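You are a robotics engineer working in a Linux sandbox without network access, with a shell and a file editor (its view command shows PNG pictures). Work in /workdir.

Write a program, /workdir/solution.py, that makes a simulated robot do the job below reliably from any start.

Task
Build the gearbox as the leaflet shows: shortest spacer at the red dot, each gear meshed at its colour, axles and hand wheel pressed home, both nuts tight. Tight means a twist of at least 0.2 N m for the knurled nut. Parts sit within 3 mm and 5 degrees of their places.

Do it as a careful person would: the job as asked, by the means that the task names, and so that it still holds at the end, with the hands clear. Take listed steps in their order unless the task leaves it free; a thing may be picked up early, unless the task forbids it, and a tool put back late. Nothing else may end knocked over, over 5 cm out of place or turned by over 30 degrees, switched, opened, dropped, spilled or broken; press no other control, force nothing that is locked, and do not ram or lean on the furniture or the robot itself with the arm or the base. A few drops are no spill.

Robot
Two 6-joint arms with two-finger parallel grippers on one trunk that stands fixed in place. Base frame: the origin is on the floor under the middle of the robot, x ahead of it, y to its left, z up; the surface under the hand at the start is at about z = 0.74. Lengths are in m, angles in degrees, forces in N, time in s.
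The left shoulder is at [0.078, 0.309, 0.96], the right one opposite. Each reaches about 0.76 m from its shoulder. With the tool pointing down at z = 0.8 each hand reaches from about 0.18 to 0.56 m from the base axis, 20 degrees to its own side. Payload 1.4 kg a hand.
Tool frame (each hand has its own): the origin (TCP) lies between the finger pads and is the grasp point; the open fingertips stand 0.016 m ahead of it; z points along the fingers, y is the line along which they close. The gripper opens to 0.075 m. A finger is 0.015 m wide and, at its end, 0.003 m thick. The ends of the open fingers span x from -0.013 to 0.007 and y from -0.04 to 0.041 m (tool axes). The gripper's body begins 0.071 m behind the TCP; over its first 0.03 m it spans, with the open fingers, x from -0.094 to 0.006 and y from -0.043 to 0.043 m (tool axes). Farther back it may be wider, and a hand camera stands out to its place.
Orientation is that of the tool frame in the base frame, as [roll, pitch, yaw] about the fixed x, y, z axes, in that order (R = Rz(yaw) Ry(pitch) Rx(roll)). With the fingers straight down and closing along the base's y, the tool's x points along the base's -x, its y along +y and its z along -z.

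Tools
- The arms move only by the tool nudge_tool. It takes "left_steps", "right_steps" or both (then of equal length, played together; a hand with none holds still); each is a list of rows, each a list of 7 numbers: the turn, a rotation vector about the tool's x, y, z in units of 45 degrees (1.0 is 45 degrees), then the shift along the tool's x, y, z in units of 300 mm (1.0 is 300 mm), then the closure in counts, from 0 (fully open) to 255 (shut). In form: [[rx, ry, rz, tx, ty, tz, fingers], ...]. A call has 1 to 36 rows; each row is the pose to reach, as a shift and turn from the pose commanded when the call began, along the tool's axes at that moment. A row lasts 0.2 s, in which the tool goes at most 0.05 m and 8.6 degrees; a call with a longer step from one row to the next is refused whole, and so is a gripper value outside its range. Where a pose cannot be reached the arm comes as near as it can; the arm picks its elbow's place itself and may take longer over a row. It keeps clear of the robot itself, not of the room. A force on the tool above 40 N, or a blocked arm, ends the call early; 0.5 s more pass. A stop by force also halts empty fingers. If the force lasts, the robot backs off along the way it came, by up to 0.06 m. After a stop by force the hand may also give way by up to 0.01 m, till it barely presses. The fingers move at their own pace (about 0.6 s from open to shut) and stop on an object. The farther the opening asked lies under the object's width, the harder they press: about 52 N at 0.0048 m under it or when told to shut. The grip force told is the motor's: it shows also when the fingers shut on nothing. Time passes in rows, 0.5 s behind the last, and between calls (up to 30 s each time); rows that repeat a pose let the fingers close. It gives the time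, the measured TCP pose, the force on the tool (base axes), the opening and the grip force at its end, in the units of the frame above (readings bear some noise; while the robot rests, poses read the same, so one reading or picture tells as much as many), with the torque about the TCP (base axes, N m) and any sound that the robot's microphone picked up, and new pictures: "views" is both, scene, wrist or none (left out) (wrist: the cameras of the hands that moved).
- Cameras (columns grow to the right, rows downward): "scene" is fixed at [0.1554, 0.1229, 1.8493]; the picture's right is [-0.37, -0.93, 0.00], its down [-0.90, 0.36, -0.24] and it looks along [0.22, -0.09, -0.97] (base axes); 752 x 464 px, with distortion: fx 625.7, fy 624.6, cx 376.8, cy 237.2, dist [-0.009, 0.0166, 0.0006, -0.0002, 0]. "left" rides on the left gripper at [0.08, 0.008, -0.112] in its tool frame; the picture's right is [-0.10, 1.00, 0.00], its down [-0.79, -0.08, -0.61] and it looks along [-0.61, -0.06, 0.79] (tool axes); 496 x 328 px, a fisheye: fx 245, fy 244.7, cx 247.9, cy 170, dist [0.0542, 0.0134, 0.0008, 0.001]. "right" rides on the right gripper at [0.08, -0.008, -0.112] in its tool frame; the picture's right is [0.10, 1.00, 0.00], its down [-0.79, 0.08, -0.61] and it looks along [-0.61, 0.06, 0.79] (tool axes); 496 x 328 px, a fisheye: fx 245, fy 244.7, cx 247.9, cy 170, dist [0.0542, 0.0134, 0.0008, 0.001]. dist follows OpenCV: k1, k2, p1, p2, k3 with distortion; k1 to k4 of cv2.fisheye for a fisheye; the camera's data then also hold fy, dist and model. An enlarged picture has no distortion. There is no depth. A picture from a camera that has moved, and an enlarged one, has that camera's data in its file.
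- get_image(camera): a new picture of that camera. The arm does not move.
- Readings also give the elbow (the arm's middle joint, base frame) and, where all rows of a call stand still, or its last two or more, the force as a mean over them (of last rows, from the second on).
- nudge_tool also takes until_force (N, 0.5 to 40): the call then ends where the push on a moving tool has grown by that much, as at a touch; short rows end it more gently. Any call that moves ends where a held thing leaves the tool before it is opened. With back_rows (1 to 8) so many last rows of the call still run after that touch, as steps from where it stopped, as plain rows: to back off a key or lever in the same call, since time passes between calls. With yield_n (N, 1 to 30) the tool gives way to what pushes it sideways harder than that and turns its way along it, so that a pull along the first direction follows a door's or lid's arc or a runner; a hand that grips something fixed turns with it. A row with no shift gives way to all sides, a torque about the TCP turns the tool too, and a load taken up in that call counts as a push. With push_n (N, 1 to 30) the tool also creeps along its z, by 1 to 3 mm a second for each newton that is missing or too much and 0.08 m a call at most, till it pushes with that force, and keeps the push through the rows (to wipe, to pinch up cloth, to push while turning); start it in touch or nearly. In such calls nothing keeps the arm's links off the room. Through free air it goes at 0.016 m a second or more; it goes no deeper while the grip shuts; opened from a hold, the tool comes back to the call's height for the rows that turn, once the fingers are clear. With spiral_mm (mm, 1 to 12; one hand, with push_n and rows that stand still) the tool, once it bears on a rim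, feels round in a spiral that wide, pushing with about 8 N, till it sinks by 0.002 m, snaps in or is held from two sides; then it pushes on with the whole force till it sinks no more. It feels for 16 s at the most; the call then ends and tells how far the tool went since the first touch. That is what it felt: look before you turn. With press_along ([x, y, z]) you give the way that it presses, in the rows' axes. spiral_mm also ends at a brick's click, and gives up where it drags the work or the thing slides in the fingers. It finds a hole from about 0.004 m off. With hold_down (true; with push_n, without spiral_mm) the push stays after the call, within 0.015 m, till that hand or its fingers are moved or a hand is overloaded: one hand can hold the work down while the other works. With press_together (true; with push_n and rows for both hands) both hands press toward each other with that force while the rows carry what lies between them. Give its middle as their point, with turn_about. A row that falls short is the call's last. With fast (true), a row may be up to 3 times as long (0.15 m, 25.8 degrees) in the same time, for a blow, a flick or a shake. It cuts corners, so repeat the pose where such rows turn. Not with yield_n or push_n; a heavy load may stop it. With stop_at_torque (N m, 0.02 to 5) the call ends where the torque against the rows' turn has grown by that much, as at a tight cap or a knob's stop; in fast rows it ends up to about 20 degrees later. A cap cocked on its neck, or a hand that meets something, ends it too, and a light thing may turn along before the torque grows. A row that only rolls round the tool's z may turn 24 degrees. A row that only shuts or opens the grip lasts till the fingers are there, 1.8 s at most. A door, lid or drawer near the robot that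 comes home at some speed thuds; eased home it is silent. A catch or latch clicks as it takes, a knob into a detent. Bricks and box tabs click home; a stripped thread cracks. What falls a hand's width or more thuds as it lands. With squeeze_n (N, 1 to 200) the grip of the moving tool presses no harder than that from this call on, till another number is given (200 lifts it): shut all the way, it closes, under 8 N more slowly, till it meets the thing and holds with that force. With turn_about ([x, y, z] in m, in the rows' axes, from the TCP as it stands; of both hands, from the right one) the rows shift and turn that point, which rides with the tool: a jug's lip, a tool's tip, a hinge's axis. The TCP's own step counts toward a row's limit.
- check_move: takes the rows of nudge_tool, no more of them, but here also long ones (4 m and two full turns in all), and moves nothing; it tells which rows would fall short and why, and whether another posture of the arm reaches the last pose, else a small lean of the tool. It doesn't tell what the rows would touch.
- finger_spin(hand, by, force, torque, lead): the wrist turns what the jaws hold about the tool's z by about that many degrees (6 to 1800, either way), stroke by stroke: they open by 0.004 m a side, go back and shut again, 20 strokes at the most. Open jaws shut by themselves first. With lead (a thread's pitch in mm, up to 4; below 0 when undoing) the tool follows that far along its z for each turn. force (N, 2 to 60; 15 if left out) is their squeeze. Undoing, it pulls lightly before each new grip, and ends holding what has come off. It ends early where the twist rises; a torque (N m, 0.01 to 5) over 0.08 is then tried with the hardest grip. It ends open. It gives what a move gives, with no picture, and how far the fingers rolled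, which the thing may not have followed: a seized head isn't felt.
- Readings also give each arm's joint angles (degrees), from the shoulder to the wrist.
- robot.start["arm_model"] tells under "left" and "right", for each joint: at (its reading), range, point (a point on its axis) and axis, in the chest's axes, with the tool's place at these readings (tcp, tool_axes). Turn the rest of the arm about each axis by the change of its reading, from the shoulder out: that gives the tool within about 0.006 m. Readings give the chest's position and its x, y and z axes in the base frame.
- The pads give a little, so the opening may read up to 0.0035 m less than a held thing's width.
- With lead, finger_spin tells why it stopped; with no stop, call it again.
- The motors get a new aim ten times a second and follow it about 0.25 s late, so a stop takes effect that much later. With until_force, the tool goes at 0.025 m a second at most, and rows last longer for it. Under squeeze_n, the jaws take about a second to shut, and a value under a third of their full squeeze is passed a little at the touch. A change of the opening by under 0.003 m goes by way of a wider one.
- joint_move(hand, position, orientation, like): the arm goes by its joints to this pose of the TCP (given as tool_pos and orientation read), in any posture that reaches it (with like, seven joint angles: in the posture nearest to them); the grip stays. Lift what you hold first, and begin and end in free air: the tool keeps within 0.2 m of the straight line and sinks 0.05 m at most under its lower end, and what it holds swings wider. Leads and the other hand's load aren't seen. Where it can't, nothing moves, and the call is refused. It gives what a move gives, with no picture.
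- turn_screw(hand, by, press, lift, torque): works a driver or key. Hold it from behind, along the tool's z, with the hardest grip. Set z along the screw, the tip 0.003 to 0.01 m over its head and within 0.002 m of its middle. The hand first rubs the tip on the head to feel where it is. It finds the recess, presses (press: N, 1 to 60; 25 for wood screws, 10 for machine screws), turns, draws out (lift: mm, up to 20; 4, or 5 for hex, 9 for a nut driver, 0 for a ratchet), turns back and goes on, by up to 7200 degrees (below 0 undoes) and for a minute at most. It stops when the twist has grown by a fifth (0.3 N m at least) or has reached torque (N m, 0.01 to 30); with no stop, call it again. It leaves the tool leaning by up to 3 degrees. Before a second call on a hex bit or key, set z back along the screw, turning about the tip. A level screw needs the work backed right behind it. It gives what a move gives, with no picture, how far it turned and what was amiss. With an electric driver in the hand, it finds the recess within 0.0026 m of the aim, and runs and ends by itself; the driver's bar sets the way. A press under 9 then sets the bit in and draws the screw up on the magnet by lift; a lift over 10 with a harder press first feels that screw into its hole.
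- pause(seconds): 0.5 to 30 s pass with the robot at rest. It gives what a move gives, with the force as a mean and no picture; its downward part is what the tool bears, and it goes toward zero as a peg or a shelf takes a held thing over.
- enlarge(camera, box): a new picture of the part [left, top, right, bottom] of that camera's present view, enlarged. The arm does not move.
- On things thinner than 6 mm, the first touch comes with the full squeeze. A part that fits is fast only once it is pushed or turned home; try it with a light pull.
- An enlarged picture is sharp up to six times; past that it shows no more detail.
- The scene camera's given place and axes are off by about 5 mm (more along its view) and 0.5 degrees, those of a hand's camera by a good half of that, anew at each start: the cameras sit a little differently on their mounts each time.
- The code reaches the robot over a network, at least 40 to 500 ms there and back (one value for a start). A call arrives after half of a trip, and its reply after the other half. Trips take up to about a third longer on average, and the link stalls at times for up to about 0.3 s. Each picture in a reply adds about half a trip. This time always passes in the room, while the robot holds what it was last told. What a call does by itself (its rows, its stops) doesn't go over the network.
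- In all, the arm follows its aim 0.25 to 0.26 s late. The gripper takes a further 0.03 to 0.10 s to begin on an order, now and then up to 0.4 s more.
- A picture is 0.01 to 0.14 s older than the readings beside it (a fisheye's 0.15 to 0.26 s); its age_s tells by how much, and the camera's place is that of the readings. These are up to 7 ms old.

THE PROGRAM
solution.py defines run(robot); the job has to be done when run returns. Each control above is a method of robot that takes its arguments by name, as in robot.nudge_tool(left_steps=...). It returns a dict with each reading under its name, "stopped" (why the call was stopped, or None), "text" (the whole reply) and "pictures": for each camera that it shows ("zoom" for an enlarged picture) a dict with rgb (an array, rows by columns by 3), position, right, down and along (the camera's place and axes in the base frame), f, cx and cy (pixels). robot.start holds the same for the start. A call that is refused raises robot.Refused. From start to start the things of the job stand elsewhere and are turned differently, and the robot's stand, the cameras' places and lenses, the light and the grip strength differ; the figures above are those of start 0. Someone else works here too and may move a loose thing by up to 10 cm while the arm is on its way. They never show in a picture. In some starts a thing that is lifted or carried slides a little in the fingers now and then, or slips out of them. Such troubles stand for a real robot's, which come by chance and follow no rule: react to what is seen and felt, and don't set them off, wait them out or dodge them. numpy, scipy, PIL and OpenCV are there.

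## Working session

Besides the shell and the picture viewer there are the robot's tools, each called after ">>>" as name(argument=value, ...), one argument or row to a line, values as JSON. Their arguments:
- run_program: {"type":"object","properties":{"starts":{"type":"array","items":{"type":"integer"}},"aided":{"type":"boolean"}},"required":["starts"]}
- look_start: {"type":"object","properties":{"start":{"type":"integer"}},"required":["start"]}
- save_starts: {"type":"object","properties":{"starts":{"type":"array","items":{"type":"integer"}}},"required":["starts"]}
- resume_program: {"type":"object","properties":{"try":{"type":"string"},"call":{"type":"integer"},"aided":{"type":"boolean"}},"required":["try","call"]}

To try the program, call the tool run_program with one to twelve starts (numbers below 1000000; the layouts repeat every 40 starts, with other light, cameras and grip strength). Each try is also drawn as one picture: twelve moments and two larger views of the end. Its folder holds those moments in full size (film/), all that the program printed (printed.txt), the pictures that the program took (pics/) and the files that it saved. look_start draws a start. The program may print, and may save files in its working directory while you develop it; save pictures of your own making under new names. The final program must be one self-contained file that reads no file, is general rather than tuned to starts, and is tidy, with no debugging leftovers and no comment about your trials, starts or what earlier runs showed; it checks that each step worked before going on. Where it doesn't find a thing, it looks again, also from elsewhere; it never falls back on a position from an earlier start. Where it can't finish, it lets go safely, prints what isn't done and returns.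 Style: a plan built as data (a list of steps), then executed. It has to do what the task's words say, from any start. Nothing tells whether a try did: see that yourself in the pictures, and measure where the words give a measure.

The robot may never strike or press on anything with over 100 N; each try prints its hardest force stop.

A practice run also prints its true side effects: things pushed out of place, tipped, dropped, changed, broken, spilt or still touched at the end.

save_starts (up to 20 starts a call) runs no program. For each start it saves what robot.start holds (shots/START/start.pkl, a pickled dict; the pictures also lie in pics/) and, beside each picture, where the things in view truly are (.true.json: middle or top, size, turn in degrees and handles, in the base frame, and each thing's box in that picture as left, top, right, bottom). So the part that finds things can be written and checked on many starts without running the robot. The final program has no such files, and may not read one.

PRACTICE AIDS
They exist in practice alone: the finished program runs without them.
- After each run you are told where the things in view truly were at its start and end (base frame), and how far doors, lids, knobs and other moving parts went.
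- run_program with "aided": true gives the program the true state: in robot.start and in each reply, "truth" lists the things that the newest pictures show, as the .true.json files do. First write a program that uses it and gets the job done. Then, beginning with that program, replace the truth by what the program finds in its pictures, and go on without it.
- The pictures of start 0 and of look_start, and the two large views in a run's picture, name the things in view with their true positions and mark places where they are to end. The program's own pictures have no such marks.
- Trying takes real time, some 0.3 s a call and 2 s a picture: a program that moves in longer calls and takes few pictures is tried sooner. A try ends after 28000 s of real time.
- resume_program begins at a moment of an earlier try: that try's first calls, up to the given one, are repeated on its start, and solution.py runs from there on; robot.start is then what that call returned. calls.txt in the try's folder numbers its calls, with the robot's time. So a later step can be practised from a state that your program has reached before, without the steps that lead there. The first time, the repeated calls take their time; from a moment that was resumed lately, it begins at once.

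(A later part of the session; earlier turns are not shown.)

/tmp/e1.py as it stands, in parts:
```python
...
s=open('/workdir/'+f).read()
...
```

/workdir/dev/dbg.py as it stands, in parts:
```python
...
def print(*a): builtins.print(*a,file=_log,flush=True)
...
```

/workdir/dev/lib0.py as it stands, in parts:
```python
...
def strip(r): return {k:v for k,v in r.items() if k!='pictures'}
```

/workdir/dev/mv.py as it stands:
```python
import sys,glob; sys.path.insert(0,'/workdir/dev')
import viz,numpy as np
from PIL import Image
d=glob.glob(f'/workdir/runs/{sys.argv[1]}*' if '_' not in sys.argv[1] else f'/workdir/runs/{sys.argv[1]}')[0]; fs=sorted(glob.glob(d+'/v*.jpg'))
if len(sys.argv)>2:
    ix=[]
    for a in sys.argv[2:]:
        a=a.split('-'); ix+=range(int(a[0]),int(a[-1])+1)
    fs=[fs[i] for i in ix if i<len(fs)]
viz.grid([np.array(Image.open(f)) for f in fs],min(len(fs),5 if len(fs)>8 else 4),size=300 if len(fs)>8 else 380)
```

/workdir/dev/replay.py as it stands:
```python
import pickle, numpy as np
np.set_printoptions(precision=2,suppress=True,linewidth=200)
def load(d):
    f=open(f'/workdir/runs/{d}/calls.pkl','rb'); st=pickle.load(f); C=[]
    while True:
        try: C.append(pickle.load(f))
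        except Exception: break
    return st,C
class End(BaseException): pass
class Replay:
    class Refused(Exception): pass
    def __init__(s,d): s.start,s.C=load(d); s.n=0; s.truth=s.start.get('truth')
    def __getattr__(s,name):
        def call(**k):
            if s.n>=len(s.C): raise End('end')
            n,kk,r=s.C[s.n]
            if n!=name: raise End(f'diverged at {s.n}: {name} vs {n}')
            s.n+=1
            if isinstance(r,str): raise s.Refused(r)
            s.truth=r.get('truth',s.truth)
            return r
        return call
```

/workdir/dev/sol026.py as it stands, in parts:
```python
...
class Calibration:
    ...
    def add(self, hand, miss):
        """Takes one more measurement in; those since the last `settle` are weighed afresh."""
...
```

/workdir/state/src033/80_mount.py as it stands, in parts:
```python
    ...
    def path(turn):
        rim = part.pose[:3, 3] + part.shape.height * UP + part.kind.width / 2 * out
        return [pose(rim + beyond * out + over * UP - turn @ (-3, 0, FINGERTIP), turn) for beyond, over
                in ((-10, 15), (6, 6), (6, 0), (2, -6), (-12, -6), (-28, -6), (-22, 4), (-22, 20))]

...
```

View /tmp/a.png

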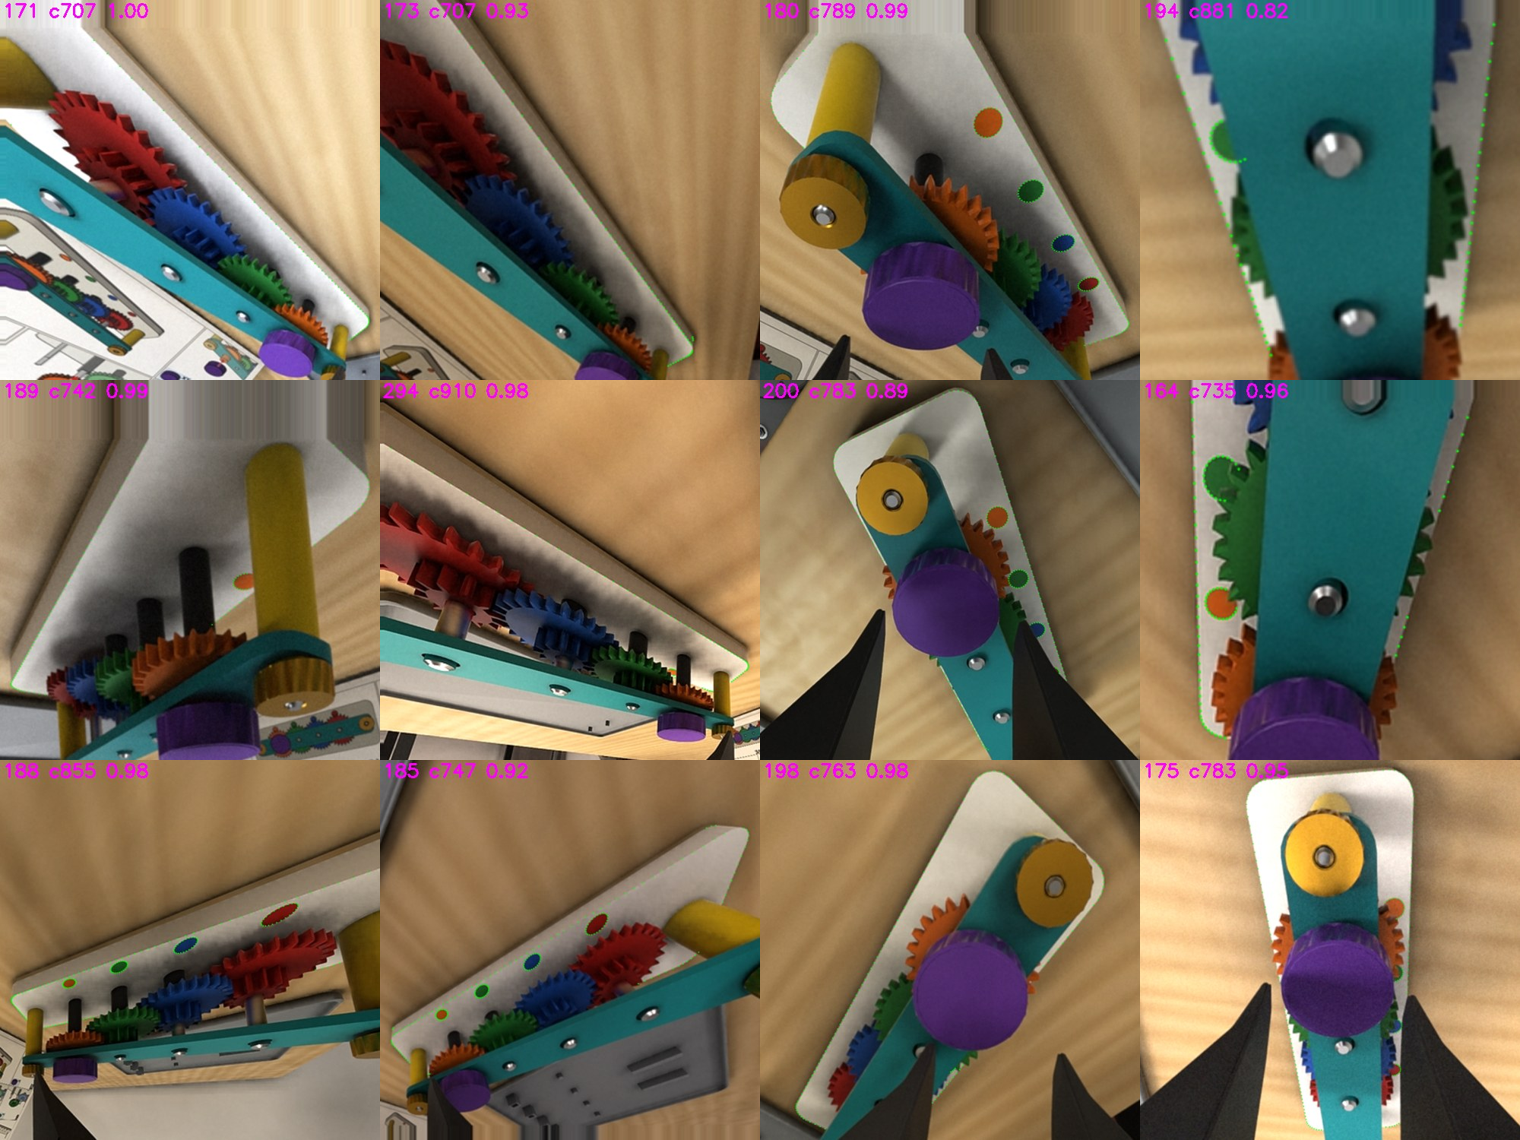

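```bash
cd /workdir; export OMP_NUM_THREADS=1; cat > dev/nuts.py <<'E'
import sys,glob,re
for f in sorted(glob.glob(f'/workdir/runs/{sys.argv[1]}_*/log.txt')):
    for part in re.split('== step ',open(f).read())[16:18]:
        S=re.findall(r'stroke (\w)\w+ (\d+) yaw (-?\d+) w ([\d.]+) .* M (\S+) ?(.*)',part)
        if S: print(f[18:-8],S[0][0],S[0][1],len(S),'end yaw',min(int(s[2]) for s in S),'M %.2f'%sorted(float(s[4]) for s in S)[len(S)//2],'stops',[(i+1,int(s[2]),s[4]) for i,s in enumerate(S) if s[5].strip()],'crack' in part)
E
python3 dev/nuts.py 033 | tr -d "'"; sed -n '/== step 15/,/== step 17/p' runs/033_start167/log.txt | grep -E "pick|TAP|grip|base" | cut -c1-100 | sed -n 5,34p
```

```text
start161 r 15 15 end yaw -80 M 0.02 stops [(14, -32, -0.07), (15, 77, -0.21)] False
start161 l 15 15 end yaw -80 M 0.03 stops [(14, -35, -0.12), (15, 77, -0.2)] False
start162 r 15 15 end yaw -80 M 0.02 stops [(14, -33, -0.12), (15, 77, -0.16)] False
start162 l 15 15 end yaw -80 M 0.04 stops [(14, -36, -0.15), (15, 76, -0.07)] False
start163 l 30 15 end yaw -80 M 0.04 stops [(14, -36, -0.06), (15, 76, -0.25)] False
start163 r 50 17 end yaw -72 M 0.02 stops [(16, 60, -0.15), (17, 66, -0.13)] False
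start165 l 15 15 end yaw -80 M 0.04 stops [(14, -32, -0.06), (15, 75, -0.26)] False
start165 l 50 21 end yaw -56 M 0.04 stops [(20, -5, -0.08), (21, 54, -0.31)] False
start166 l 15 15 end yaw -80 M 0.05 stops [(14, -39, -0.04), (15, 76, -0.18)] False
start166 l 15 15 end yaw -80 M 0.03 stops [(14, -34, -0.04), (15, 76, -0.22)] False
start167 l 15 15 end yaw -80 M 0.04 stops [(14, -31, -0.04), (15, 77, -0.24)] False
start167 l 15 15 end yaw -80 M 0.02 stops [(14, -42, -0.07), (15, 77, -0.19)] False
start168 l 25 17 end yaw -72 M 0.03 stops [(16, 36, -0.11), (17, 69, -0.23)] False
start168 l 15 15 end yaw -80 M 0.02 stops [(14, -34, -0.1), (15, 76, -0.07)] False
start172 l 15 15 end yaw -80 M 0.04 stops [(14, -35, -0.13), (15, 75, -0.22)] False
start172 l 15 15 end yaw -80 M 0.03 stops [(14, -34, -0.06), (15, 77, -0.2)] False
start174 l 15 15 end yaw -80 M 0.03 stops [(14, -31, -0.09), (15, 77, -0.16)] False
start174 l 50 36 end yaw -31 M 0.05 stops [(35, -5, -0.12), (36, 30, -0.24)] False
start176 l 15 15 end yaw -80 M 0.03 stops [(14, -32, -0.1), (15, 77, -0.16)] False
start176 r 50 19 end yaw -64 M 0.03 stops [(18, 42, -0.12), (19, 59, -0.11)] False
start178 l 15 15 end yaw -80 M 0.02 stops [(14, -35, -0.1), (15, 77, -0.26)] False
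start178 r 15 15 end yaw -79 M 0.05 stops [(14, -31, -0.04), (15, 75, -0.19)] False
start179 l 25 17 end yaw -72 M 0.06 stops [(1, -71, 0.02), (2, -71, 0.07), (3, -71, 0.06), (4, -71, 0.05), (5, -71, 0.08), (6, -71, 0.08), (7, -71, 0.03), (8, -71, 0.07), (9, -72, -0.01), (10, -72, 0.04), (11, -70, 0.08), (12, -71, 0.02), (13, -71, 0.07), (14, -71, 0.09), (15, -70, 0.08), (16, 33, -0.07), (17, 67, -0.15)] False
start179 r 15 15 end yaw -80 M 0.02 stops [(1, -80, 0.07), (2, -79, 0.02), (3, -79, 0.04), (4, -79, 0.07), (5, -79, 0.04), (6, -79, -0.01), (7, -80, 0.05), (8, -79, 0.06), (9, -79, -0.01), (10, -79, 0.01), (11, -79, 0.03), (12, -79, -0.02), (13, -79, -0.02), (14, -35, -0.13), (15, 77, -0.22)] False
  TAP True aside [0.0 0.0] sway [0.0 0.0] h -3.0
   v185 base 1.00 [-0.2 0.1 -0.2] [0.1 0.1 -0.0] 2
   v191 base 1.00 [1.3 1.5 1.1] [0.3 -0.2 0.5] 2
 RESULT None base T[424, 113, 740, 844, 0, 21.0]
 c679 pick nut [693.2 -102.2] right cost 2.7 lean 50 yaws 10 50 drop 0 high 0
   v199 see_grip nut 0.66 [-0.6 -1.0 0.2] [-0.2 0.1 0.0]
   v200 see_grip nut 0.46 [-0.4 -1.4 0.1] [-2.2 1.1 -0.0]
   v201 see_grip nut 0.58 [-0.4 -0.7 0.3] [2.0 -1.8 -0.0]
   v202 see_grip nut 0.40 [-1.5 -1.9 0.8] [-1.4 1.2 0.0]
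   v203 see_grip nut 0.37 [0.3 0.2 8.9] [0.4 -0.2 -0.0]
   v204 see_grip nut 0.28 [0.2 -0.8 0.6] [-0.2 0.2 -0.0]
   v205 see_grip nut 0.36 [-0.5 -0.9 -0.4] [-0.3 -0.2 0.1]
   v206 base 0.95 [-0.7 -1.8 0.8] [0.1 0.1 -0.4] 2
   v207 follow_base 1.00 [-0.7 0.7 -1.2] [-0.0 0.1 -0.0] 2
  TAP False aside [0.0 0.0] sway [0.0 0.0] h 0.2
   v208 see_grip nut 0.73 [-0.4 -0.3 0.0] [-0.1 0.2 0.0]
   v209 see_grip nut 0.59 [-0.2 -0.6 -0.0] [-2.3 1.8 0.0]
   v210 see_grip nut 0.52 [0.1 0.1 -0.3] [0.2 0.1 -0.0]
   v211 see_grip nut 0.35 [-0.5 -2.9 1.8] [0.9 0.1 0.1]
   v212 see_grip nut 0.40 [0.2 0.2 -0.5] [1.4 -0.8 -0.0]
   v213 see_grip nut 0.32 [-0.2 0.2 3.6] [-0.2 -0.5 -0.1]
   v214 see_grip nut 0.33 [0.7 -0.3 -1.8] [0.6 0.1 -0.1]
   v215 base 0.98 [-0.3 0.2 0.4] [0.1 0.1 0.1] 2
   v216 follow_base 0.99 [0.5 -0.8 -0.5] [-0.0 0.1 -0.1] 2
  TAP False aside [0.0 0.0] sway [0.0 0.0] h -0.2
   v217 see_grip nut 0.72 [0.2 0.0 -0.0] [-0.1 0.1 0.0]
   v218 see_grip nut 0.55 [0.3 -0.5 -0.0] [-2.3 1.5 -0.0]
   v219 see_grip nut 0.56 [0.5 -0.3 -0.0] [2.0 -2.0 0.0]
   v220 see_grip nut 0.33 [-1.2 -1.8 1.0] [-0.9 0.8 0.0]
   v221 see_grip nut 0.37 [1.0 -0.4 -0.6] [1.0 -1.3 0.0]
```

```bash
cd /workdir; export OMP_NUM_THREADS=1; grep -m1 stroke runs/033_start179/log.txt; python3 - <<'E'
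import sys; sys.path.insert(0,'/workdir/dev')
from replay import load
import numpy as np
st,C=load('033_start179'); seen=set()
for i,(n,k,r) in enumerate(C):
    for l in r['text'].split('\n'):
        if not l.startswith(('left','right','chest','time')) and l[:25] not in seen: seen.add(l[:25]); print(i+1,l[:200])
del C
st,C=load('033_start165')
for i in list(range(615,628))+list(range(704,716)):
    n,k,r=C[i]
    if n=='nudge_tool': h=[a for a in k if 'steps' in a][0][:-5]; print(i+1,h,r[h+'tool_pos'],r[h+'ft_force'],r[h+'grip_width'],r[h+'joint angles'])
E
sed -n '/== step 16/,/== step 17/p' runs/033_start165/log.txt | grep -A4 "pick nut" | tail -5;  python3 dev/mv.py 033_start165 151-154
```

```text
  c569 stroke left 25 yaw -71 w 24.1 off [0.7 -1.2 1.2] F [-3.0 1.4 0.7] M 0.02 head pan, tilt: [3.9, 62.0]
1 head pan, tilt: [3.9, 62.0]
4 taken
5 2.75 times; it has an f, cx and cy of its own
8 2.22 times; it has an f, cx and cy of its own
11 2.67 times; it has an f, cx and cy of its own
17 3.18 times; it has an f, cx and cy of its own
20 1.92 times; it has an f, cx and cy of its own
23 2.41 times; it has an f, cx and cy of its own
26 2.03 times; it has an f, cx and cy of its own
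29 1.89 times; it has an f, cx and cy of its own
32 2.43 times; it has an f, cx and cy of its own
35 2.08 times; it has an f, cx and cy of its own
38 2.11 times; it has an f, cx and cy of its own
52 3.41 times; it has an f, cx and cy of its own
55 2.84 times; it has an f, cx and cy of its own
58 2.60 times; it has an f, cx and cy of its own
62 2.46 times; it has an f, cx and cy of its own
65 2.21 times; it has an f, cx and cy of its own
68 2.48 times; it has an f, cx and cy of its own
71 2.34 times; it has an f, cx and cy of its own
77 2.89 times; it has an f, cx and cy of its own
80 1.69 times; it has an f, cx and cy of its own
83 2.04 times; it has an f, cx and cy of its own
86 2.05 times; it has an f, cx and cy of its own
99 3.36 times; it has an f, cx and cy of its own
101 3.63 times; it has an f, cx and cy of its own
103 3.58 times; it has an f, cx and cy of its own
107 1.39 times; it has an f, cx and cy of its own
110 0.97 times; it has an f, cx and cy of its own
113 0.94 times; it has an f, cx and cy of its own
116 heard: snap
122 1.05 times; it has an f, cx and cy of its own
123 3.77 times; it has an f, cx and cy of its own
125 3.38 times; it has an f, cx and cy of its own
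127 3.62 times; it has an f, cx and cy of its own
129 3.60 times; it has an f, cx and cy of its own
133 1.55 times; it has an f, cx and cy of its own
136 1.16 times; it has an f, cx and cy of its own
139 1.14 times; it has an f, cx and cy of its own
149 1.22 times; it has an f, cx and cy of its own
150 3.78 times; it has an f, cx and cy of its own
152 3.35 times; it has an f, cx and cy of its own
156 3.61 times; it has an f, cx and cy of its own
160 1.63 times; it has an f, cx and cy of its own
163 1.28 times; it has an f, cx and cy of its own
166 1.24 times; it has an f, cx and cy of its own
175 1.33 times; it has an f, cx and cy of its own
176 3.75 times; it has an f, cx and cy of its own
178 3.37 times; it has an f, cx and cy of its own
186 1.73 times; it has an f, cx and cy of its own
188 3.39 times; it has an f, cx and cy of its own
189 1.37 times; it has an f, cx and cy of its own
192 1.36 times; it has an f, cx and cy of its own
201 1.44 times; it has an f, cx and cy of its own
204 5.61 times; it has an f, cx and cy of its own
206 5.75 times; it has an f, cx and cy of its own
208 5.76 times; it has an f, cx and cy of its own
213 1.35 times; it has an f, cx and cy of its own
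214 5.57 times; it has an f, cx and cy of its own
217 1.25 times; it has an f, cx and cy of its own
230 1.38 times; it has an f, cx and cy of its own
231 5.23 times; it has an f, cx and cy of its own
233 5.49 times; it has an f, cx and cy of its own
243 1.56 times; it has an f, cx and cy of its own
247 1.47 times; it has an f, cx and cy of its own
260 1.62 times; it has an f, cx and cy of its own
263 5.11 times; it has an f, cx and cy of its own
272 1.59 times; it has an f, cx and cy of its own
273 5.54 times; it has an f, cx and cy of its own
276 1.54 times; it has an f, cx and cy of its own
289 1.60 times; it has an f, cx and cy of its own
292 4.83 times; it has an f, cx and cy of its own
294 5.73 times; it has an f, cx and cy of its own
296 5.74 times; it has an f, cx and cy of its own
300 5.30 times; it has an f, cx and cy of its own
301 1.74 times; it has an f, cx and cy of its own
302 5.47 times; it has an f, cx and cy of its own
305 1.65 times; it has an f, cx and cy of its own
318 1.52 times; it has an f, cx and cy of its own
319 5.24 times; it has an f, cx and cy of its own
322 3.13 times; it has an f, cx and cy of its own
357 3.86 times; it has an f, cx and cy of its own
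362 1.20 times; it has an f, cx and cy of its own
363 5.21 times; it has an f, cx and cy of its own
366 1.07 times; it has an f, cx and cy of its own
377 0.63 times; it has an f, cx and cy of its own
378 3.29 times; it has an f, cx and cy of its own
380 3.21 times; it has an f, cx and cy of its own
382 3.88 times; it has an f, cx and cy of its own
386 3.65 times; it has an f, cx and cy of its own
388 5.33 times; it has an f, cx and cy of its own
391 1.31 times; it has an f, cx and cy of its own
402 1.30 times; it has an f, cx and cy of its own
403 3.82 times; it has an f, cx and cy of its own
405 3.34 times; it has an f, cx and cy of its own
413 5.19 times; it has an f, cx and cy of its own
425 1.29 times; it has an f, cx and cy of its own
426 3.50 times; it has an f, cx and cy of its own
428 3.46 times; it has an f, cx and cy of its own
430 4.05 times; it has an f, cx and cy of its own
432 3.99 times; it has an f, cx and cy of its own
436 3.68 times; it has an f, cx and cy of its own
437 1.34 times; it has an f, cx and cy of its own
438 5.08 times; it has an f, cx and cy of its own
451 3.42 times; it has an f, cx and cy of its own
456 3.47 times; it has an f, cx and cy of its own
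458 4.03 times; it has an f, cx and cy of its own
460 3.97 times; it has an f, cx and cy of its own
465 0.87 times; it has an f, cx and cy of its own
468 0.76 times; it has an f, cx and cy of its own
481 0.75 times; it has an f, cx and cy of its own
482 4.29 times; it has an f, cx and cy of its own
486 2.73 times; it has an f, cx and cy of its own
490 3.53 times; it has an f, cx and cy of its own
495 3.31 times; it has an f, cx and cy of its own
496 2.02 times; it has an f, cx and cy of its own
510 1.72 times; it has an f, cx and cy of its own
511 2.93 times; it has an f, cx and cy of its own
523 1.23 times; it has an f, cx and cy of its own
524 1.26 times; it has an f, cx and cy of its own
525 3.01 times; it has an f, cx and cy of its own
537 1.21 times; it has an f, cx and cy of its own
540 4.86 times; it has an f, cx and cy of its own
547 0.64 times; it has an f, cx and cy of its own
559 0.66 times; it has an f, cx and cy of its own
560 5.53 times; it has an f, cx and cy of its own
635 stopped in row 7 (left hand): the torque grew by the amount asked; the commanded pose is now the measured one
639 stopped in row 3 (left hand): the torque grew by the amount asked; the commanded pose is now the measured one
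644 0.79 times; it has an f, cx and cy of its own
648 5.02 times; it has an f, cx and cy of its own
657 2.35 times; it has an f, cx and cy of its own
669 2.07 times; it has an f, cx and cy of its own
733 stopped in row 19 (right hand): the torque grew by the amount asked; the commanded pose is now the measured one
737 stopped in row 3 (right hand): the torque grew by the amount asked; the commanded pose is now the measured one
742 2.10 times; it has an f, cx and cy of its own
743 5.25 times; it has an f, cx and cy of its own
746 3.79 times; it has an f, cx and cy of its own
748 4.75 times; it has an f, cx and cy of its own
750 4.70 times; it has an f, cx and cy of its own
757 4.34 times; it has an f, cx and cy of its own
758 1.86 times; it has an f, cx and cy of its own
759 5.39 times; it has an f, cx and cy of its own
762 2.01 times; it has an f, cx and cy of its own
770 1.84 times; it has an f, cx and cy of its own
784 4.32 times; it has an f, cx and cy of its own
616 left_ [0.6018, -0.0422, 0.7965] [0.0, 0.0, 1.8] 0.0456 [26.7, 67.8, 0.0, 52.3, 16.5, 60.1, -33.1]
618 left_ [0.5976, -0.0491, 0.7636] [-0.3, 0.7, 3.5] 0.0347 [27.3, 72.0, 0.0, 51.3, 13.9, 59.5, -33.4]
620 left_ [0.5982, -0.0484, 0.7641] [5.9, -1.9, 5.2] 0.0347 [27.3, 71.7, 0.0, 51.9, 13.2, 59.8, -33.4]
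622 left_ [0.598, -0.0487, 0.7641] [4.2, -2.0, 6.5] 0.0347 [27.4, 71.4, 0.0, 52.8, 12.4, 59.9, -33.4]
624 left_ [0.5985, -0.0477, 0.7647] [4.3, -2.6, 7.8] 0.0347 [27.3, 70.9, 0.0, 53.9, 11.3, 59.9, -33.5]
626 left_ [0.5983, -0.0474, 0.7651] [2.8, -2.0, 8.6] 0.0347 [27.3, 70.3, 0.0, 55.2, 10.1, 59.9, -33.6]
628 left_ [0.5985, -0.0467, 0.765] [3.7, -2.9, 10.6] 0.0347 [27.2, 69.9, 0.0, 56.4, 8.8, 60.2, -33.7]
706 right_ [0.2522, -0.4285, 0.9901] [2.7, -0.8, 1.7] 0.0308 [-28.5, 0.2, 0.0, 102.3, 78.3, 90.6, -26.1]
707 left_ [0.4094, 0.1542, 0.8861] [-2.8, 1.4, -0.1] 0.0092 [25.7, 25.1, 0.0, 94.4, 57.9, 82.1, -79.5]
709 left_ [0.4029, 0.1153, 0.8791] [-2.0, 1.6, -0.5] 0.0092 [32.0, 35.5, 0.0, 80.6, 71.9, 113.0, 93.8]
710 left_ [0.4162, 0.1144, 0.8793] [1.2, -0.1, 0.3] 0.0092 [32.6, 36.4, 0.0, 79.4, 73.2, 115.8, 108.9]
712 left_ [0.393, 0.2052, 0.8784] [2.7, 0.0, -0.8] 0.0092 [11.6, 27.2, 0.0, 94.0, 62.9, 67.8, -64.3]
713 left_ [0.4181, 0.2028, 0.8731] [-0.4, -0.1, 0.9] 0.0092 [7.3, 25.8, 0.0, 97.9, 59.1, 58.2, -99.0]
715 left_ [0.4221, 0.1769, 0.8814] [-2.9, 0.7, -0.6] 0.0092 [16.2, 28.5, 0.0, 90.4, 66.4, 70.2, -110.5]
 c726 pick nut [596.3 -51.6] left cost 2.9 lean 45 yaws 310 350 drop 0 high 0
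   v163 see_loose nut 0.79 [-1.1 1.1 -2.0] [0.7 0.3 -0.0]
   v164 see_loose nut 0.70 [-0.5 0.0 -2.9] [-0.0 -0.2 -0.0]
   v165 see_loose nut 0.71 [-0.3 -0.8 -3.2] [-0.1 0.2 0.0]
   v166 see_loose nut 0.74 [-0.3 -0.1 -2.9] [0.2 -0.1 -0.0]
```

View /tmp/a.png

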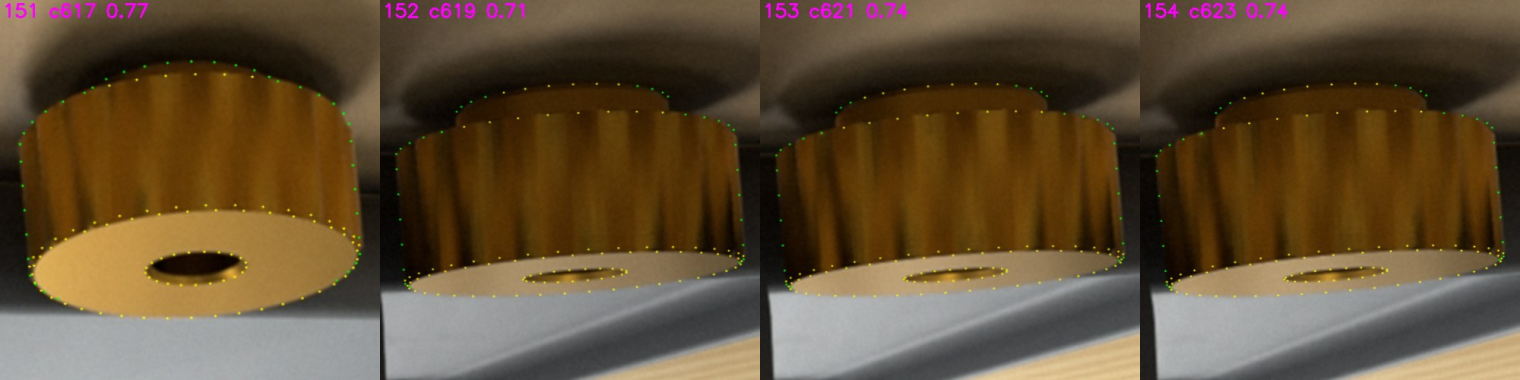

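```bash
cd /workdir; ls; wc -l src/*
```

```text
dev
locate.pkl
log.txt
mont.py
pics
runs
shots
solution.py
src
start0
state
   178 src/10_base.py
   231 src/20_arm.py
   264 src/30_vision.py
   180 src/40_shapes.py
    61 src/45_parts.py
    76 src/50_calib.py
   149 src/60_bench.py
   200 src/65_search.py
   254 src/70_room.py
   153 src/75_hands.py
   156 src/77_stray.py
   278 src/80_mount.py
    86 src/85_screw.py
   210 src/90_job.py
  2476 total
```

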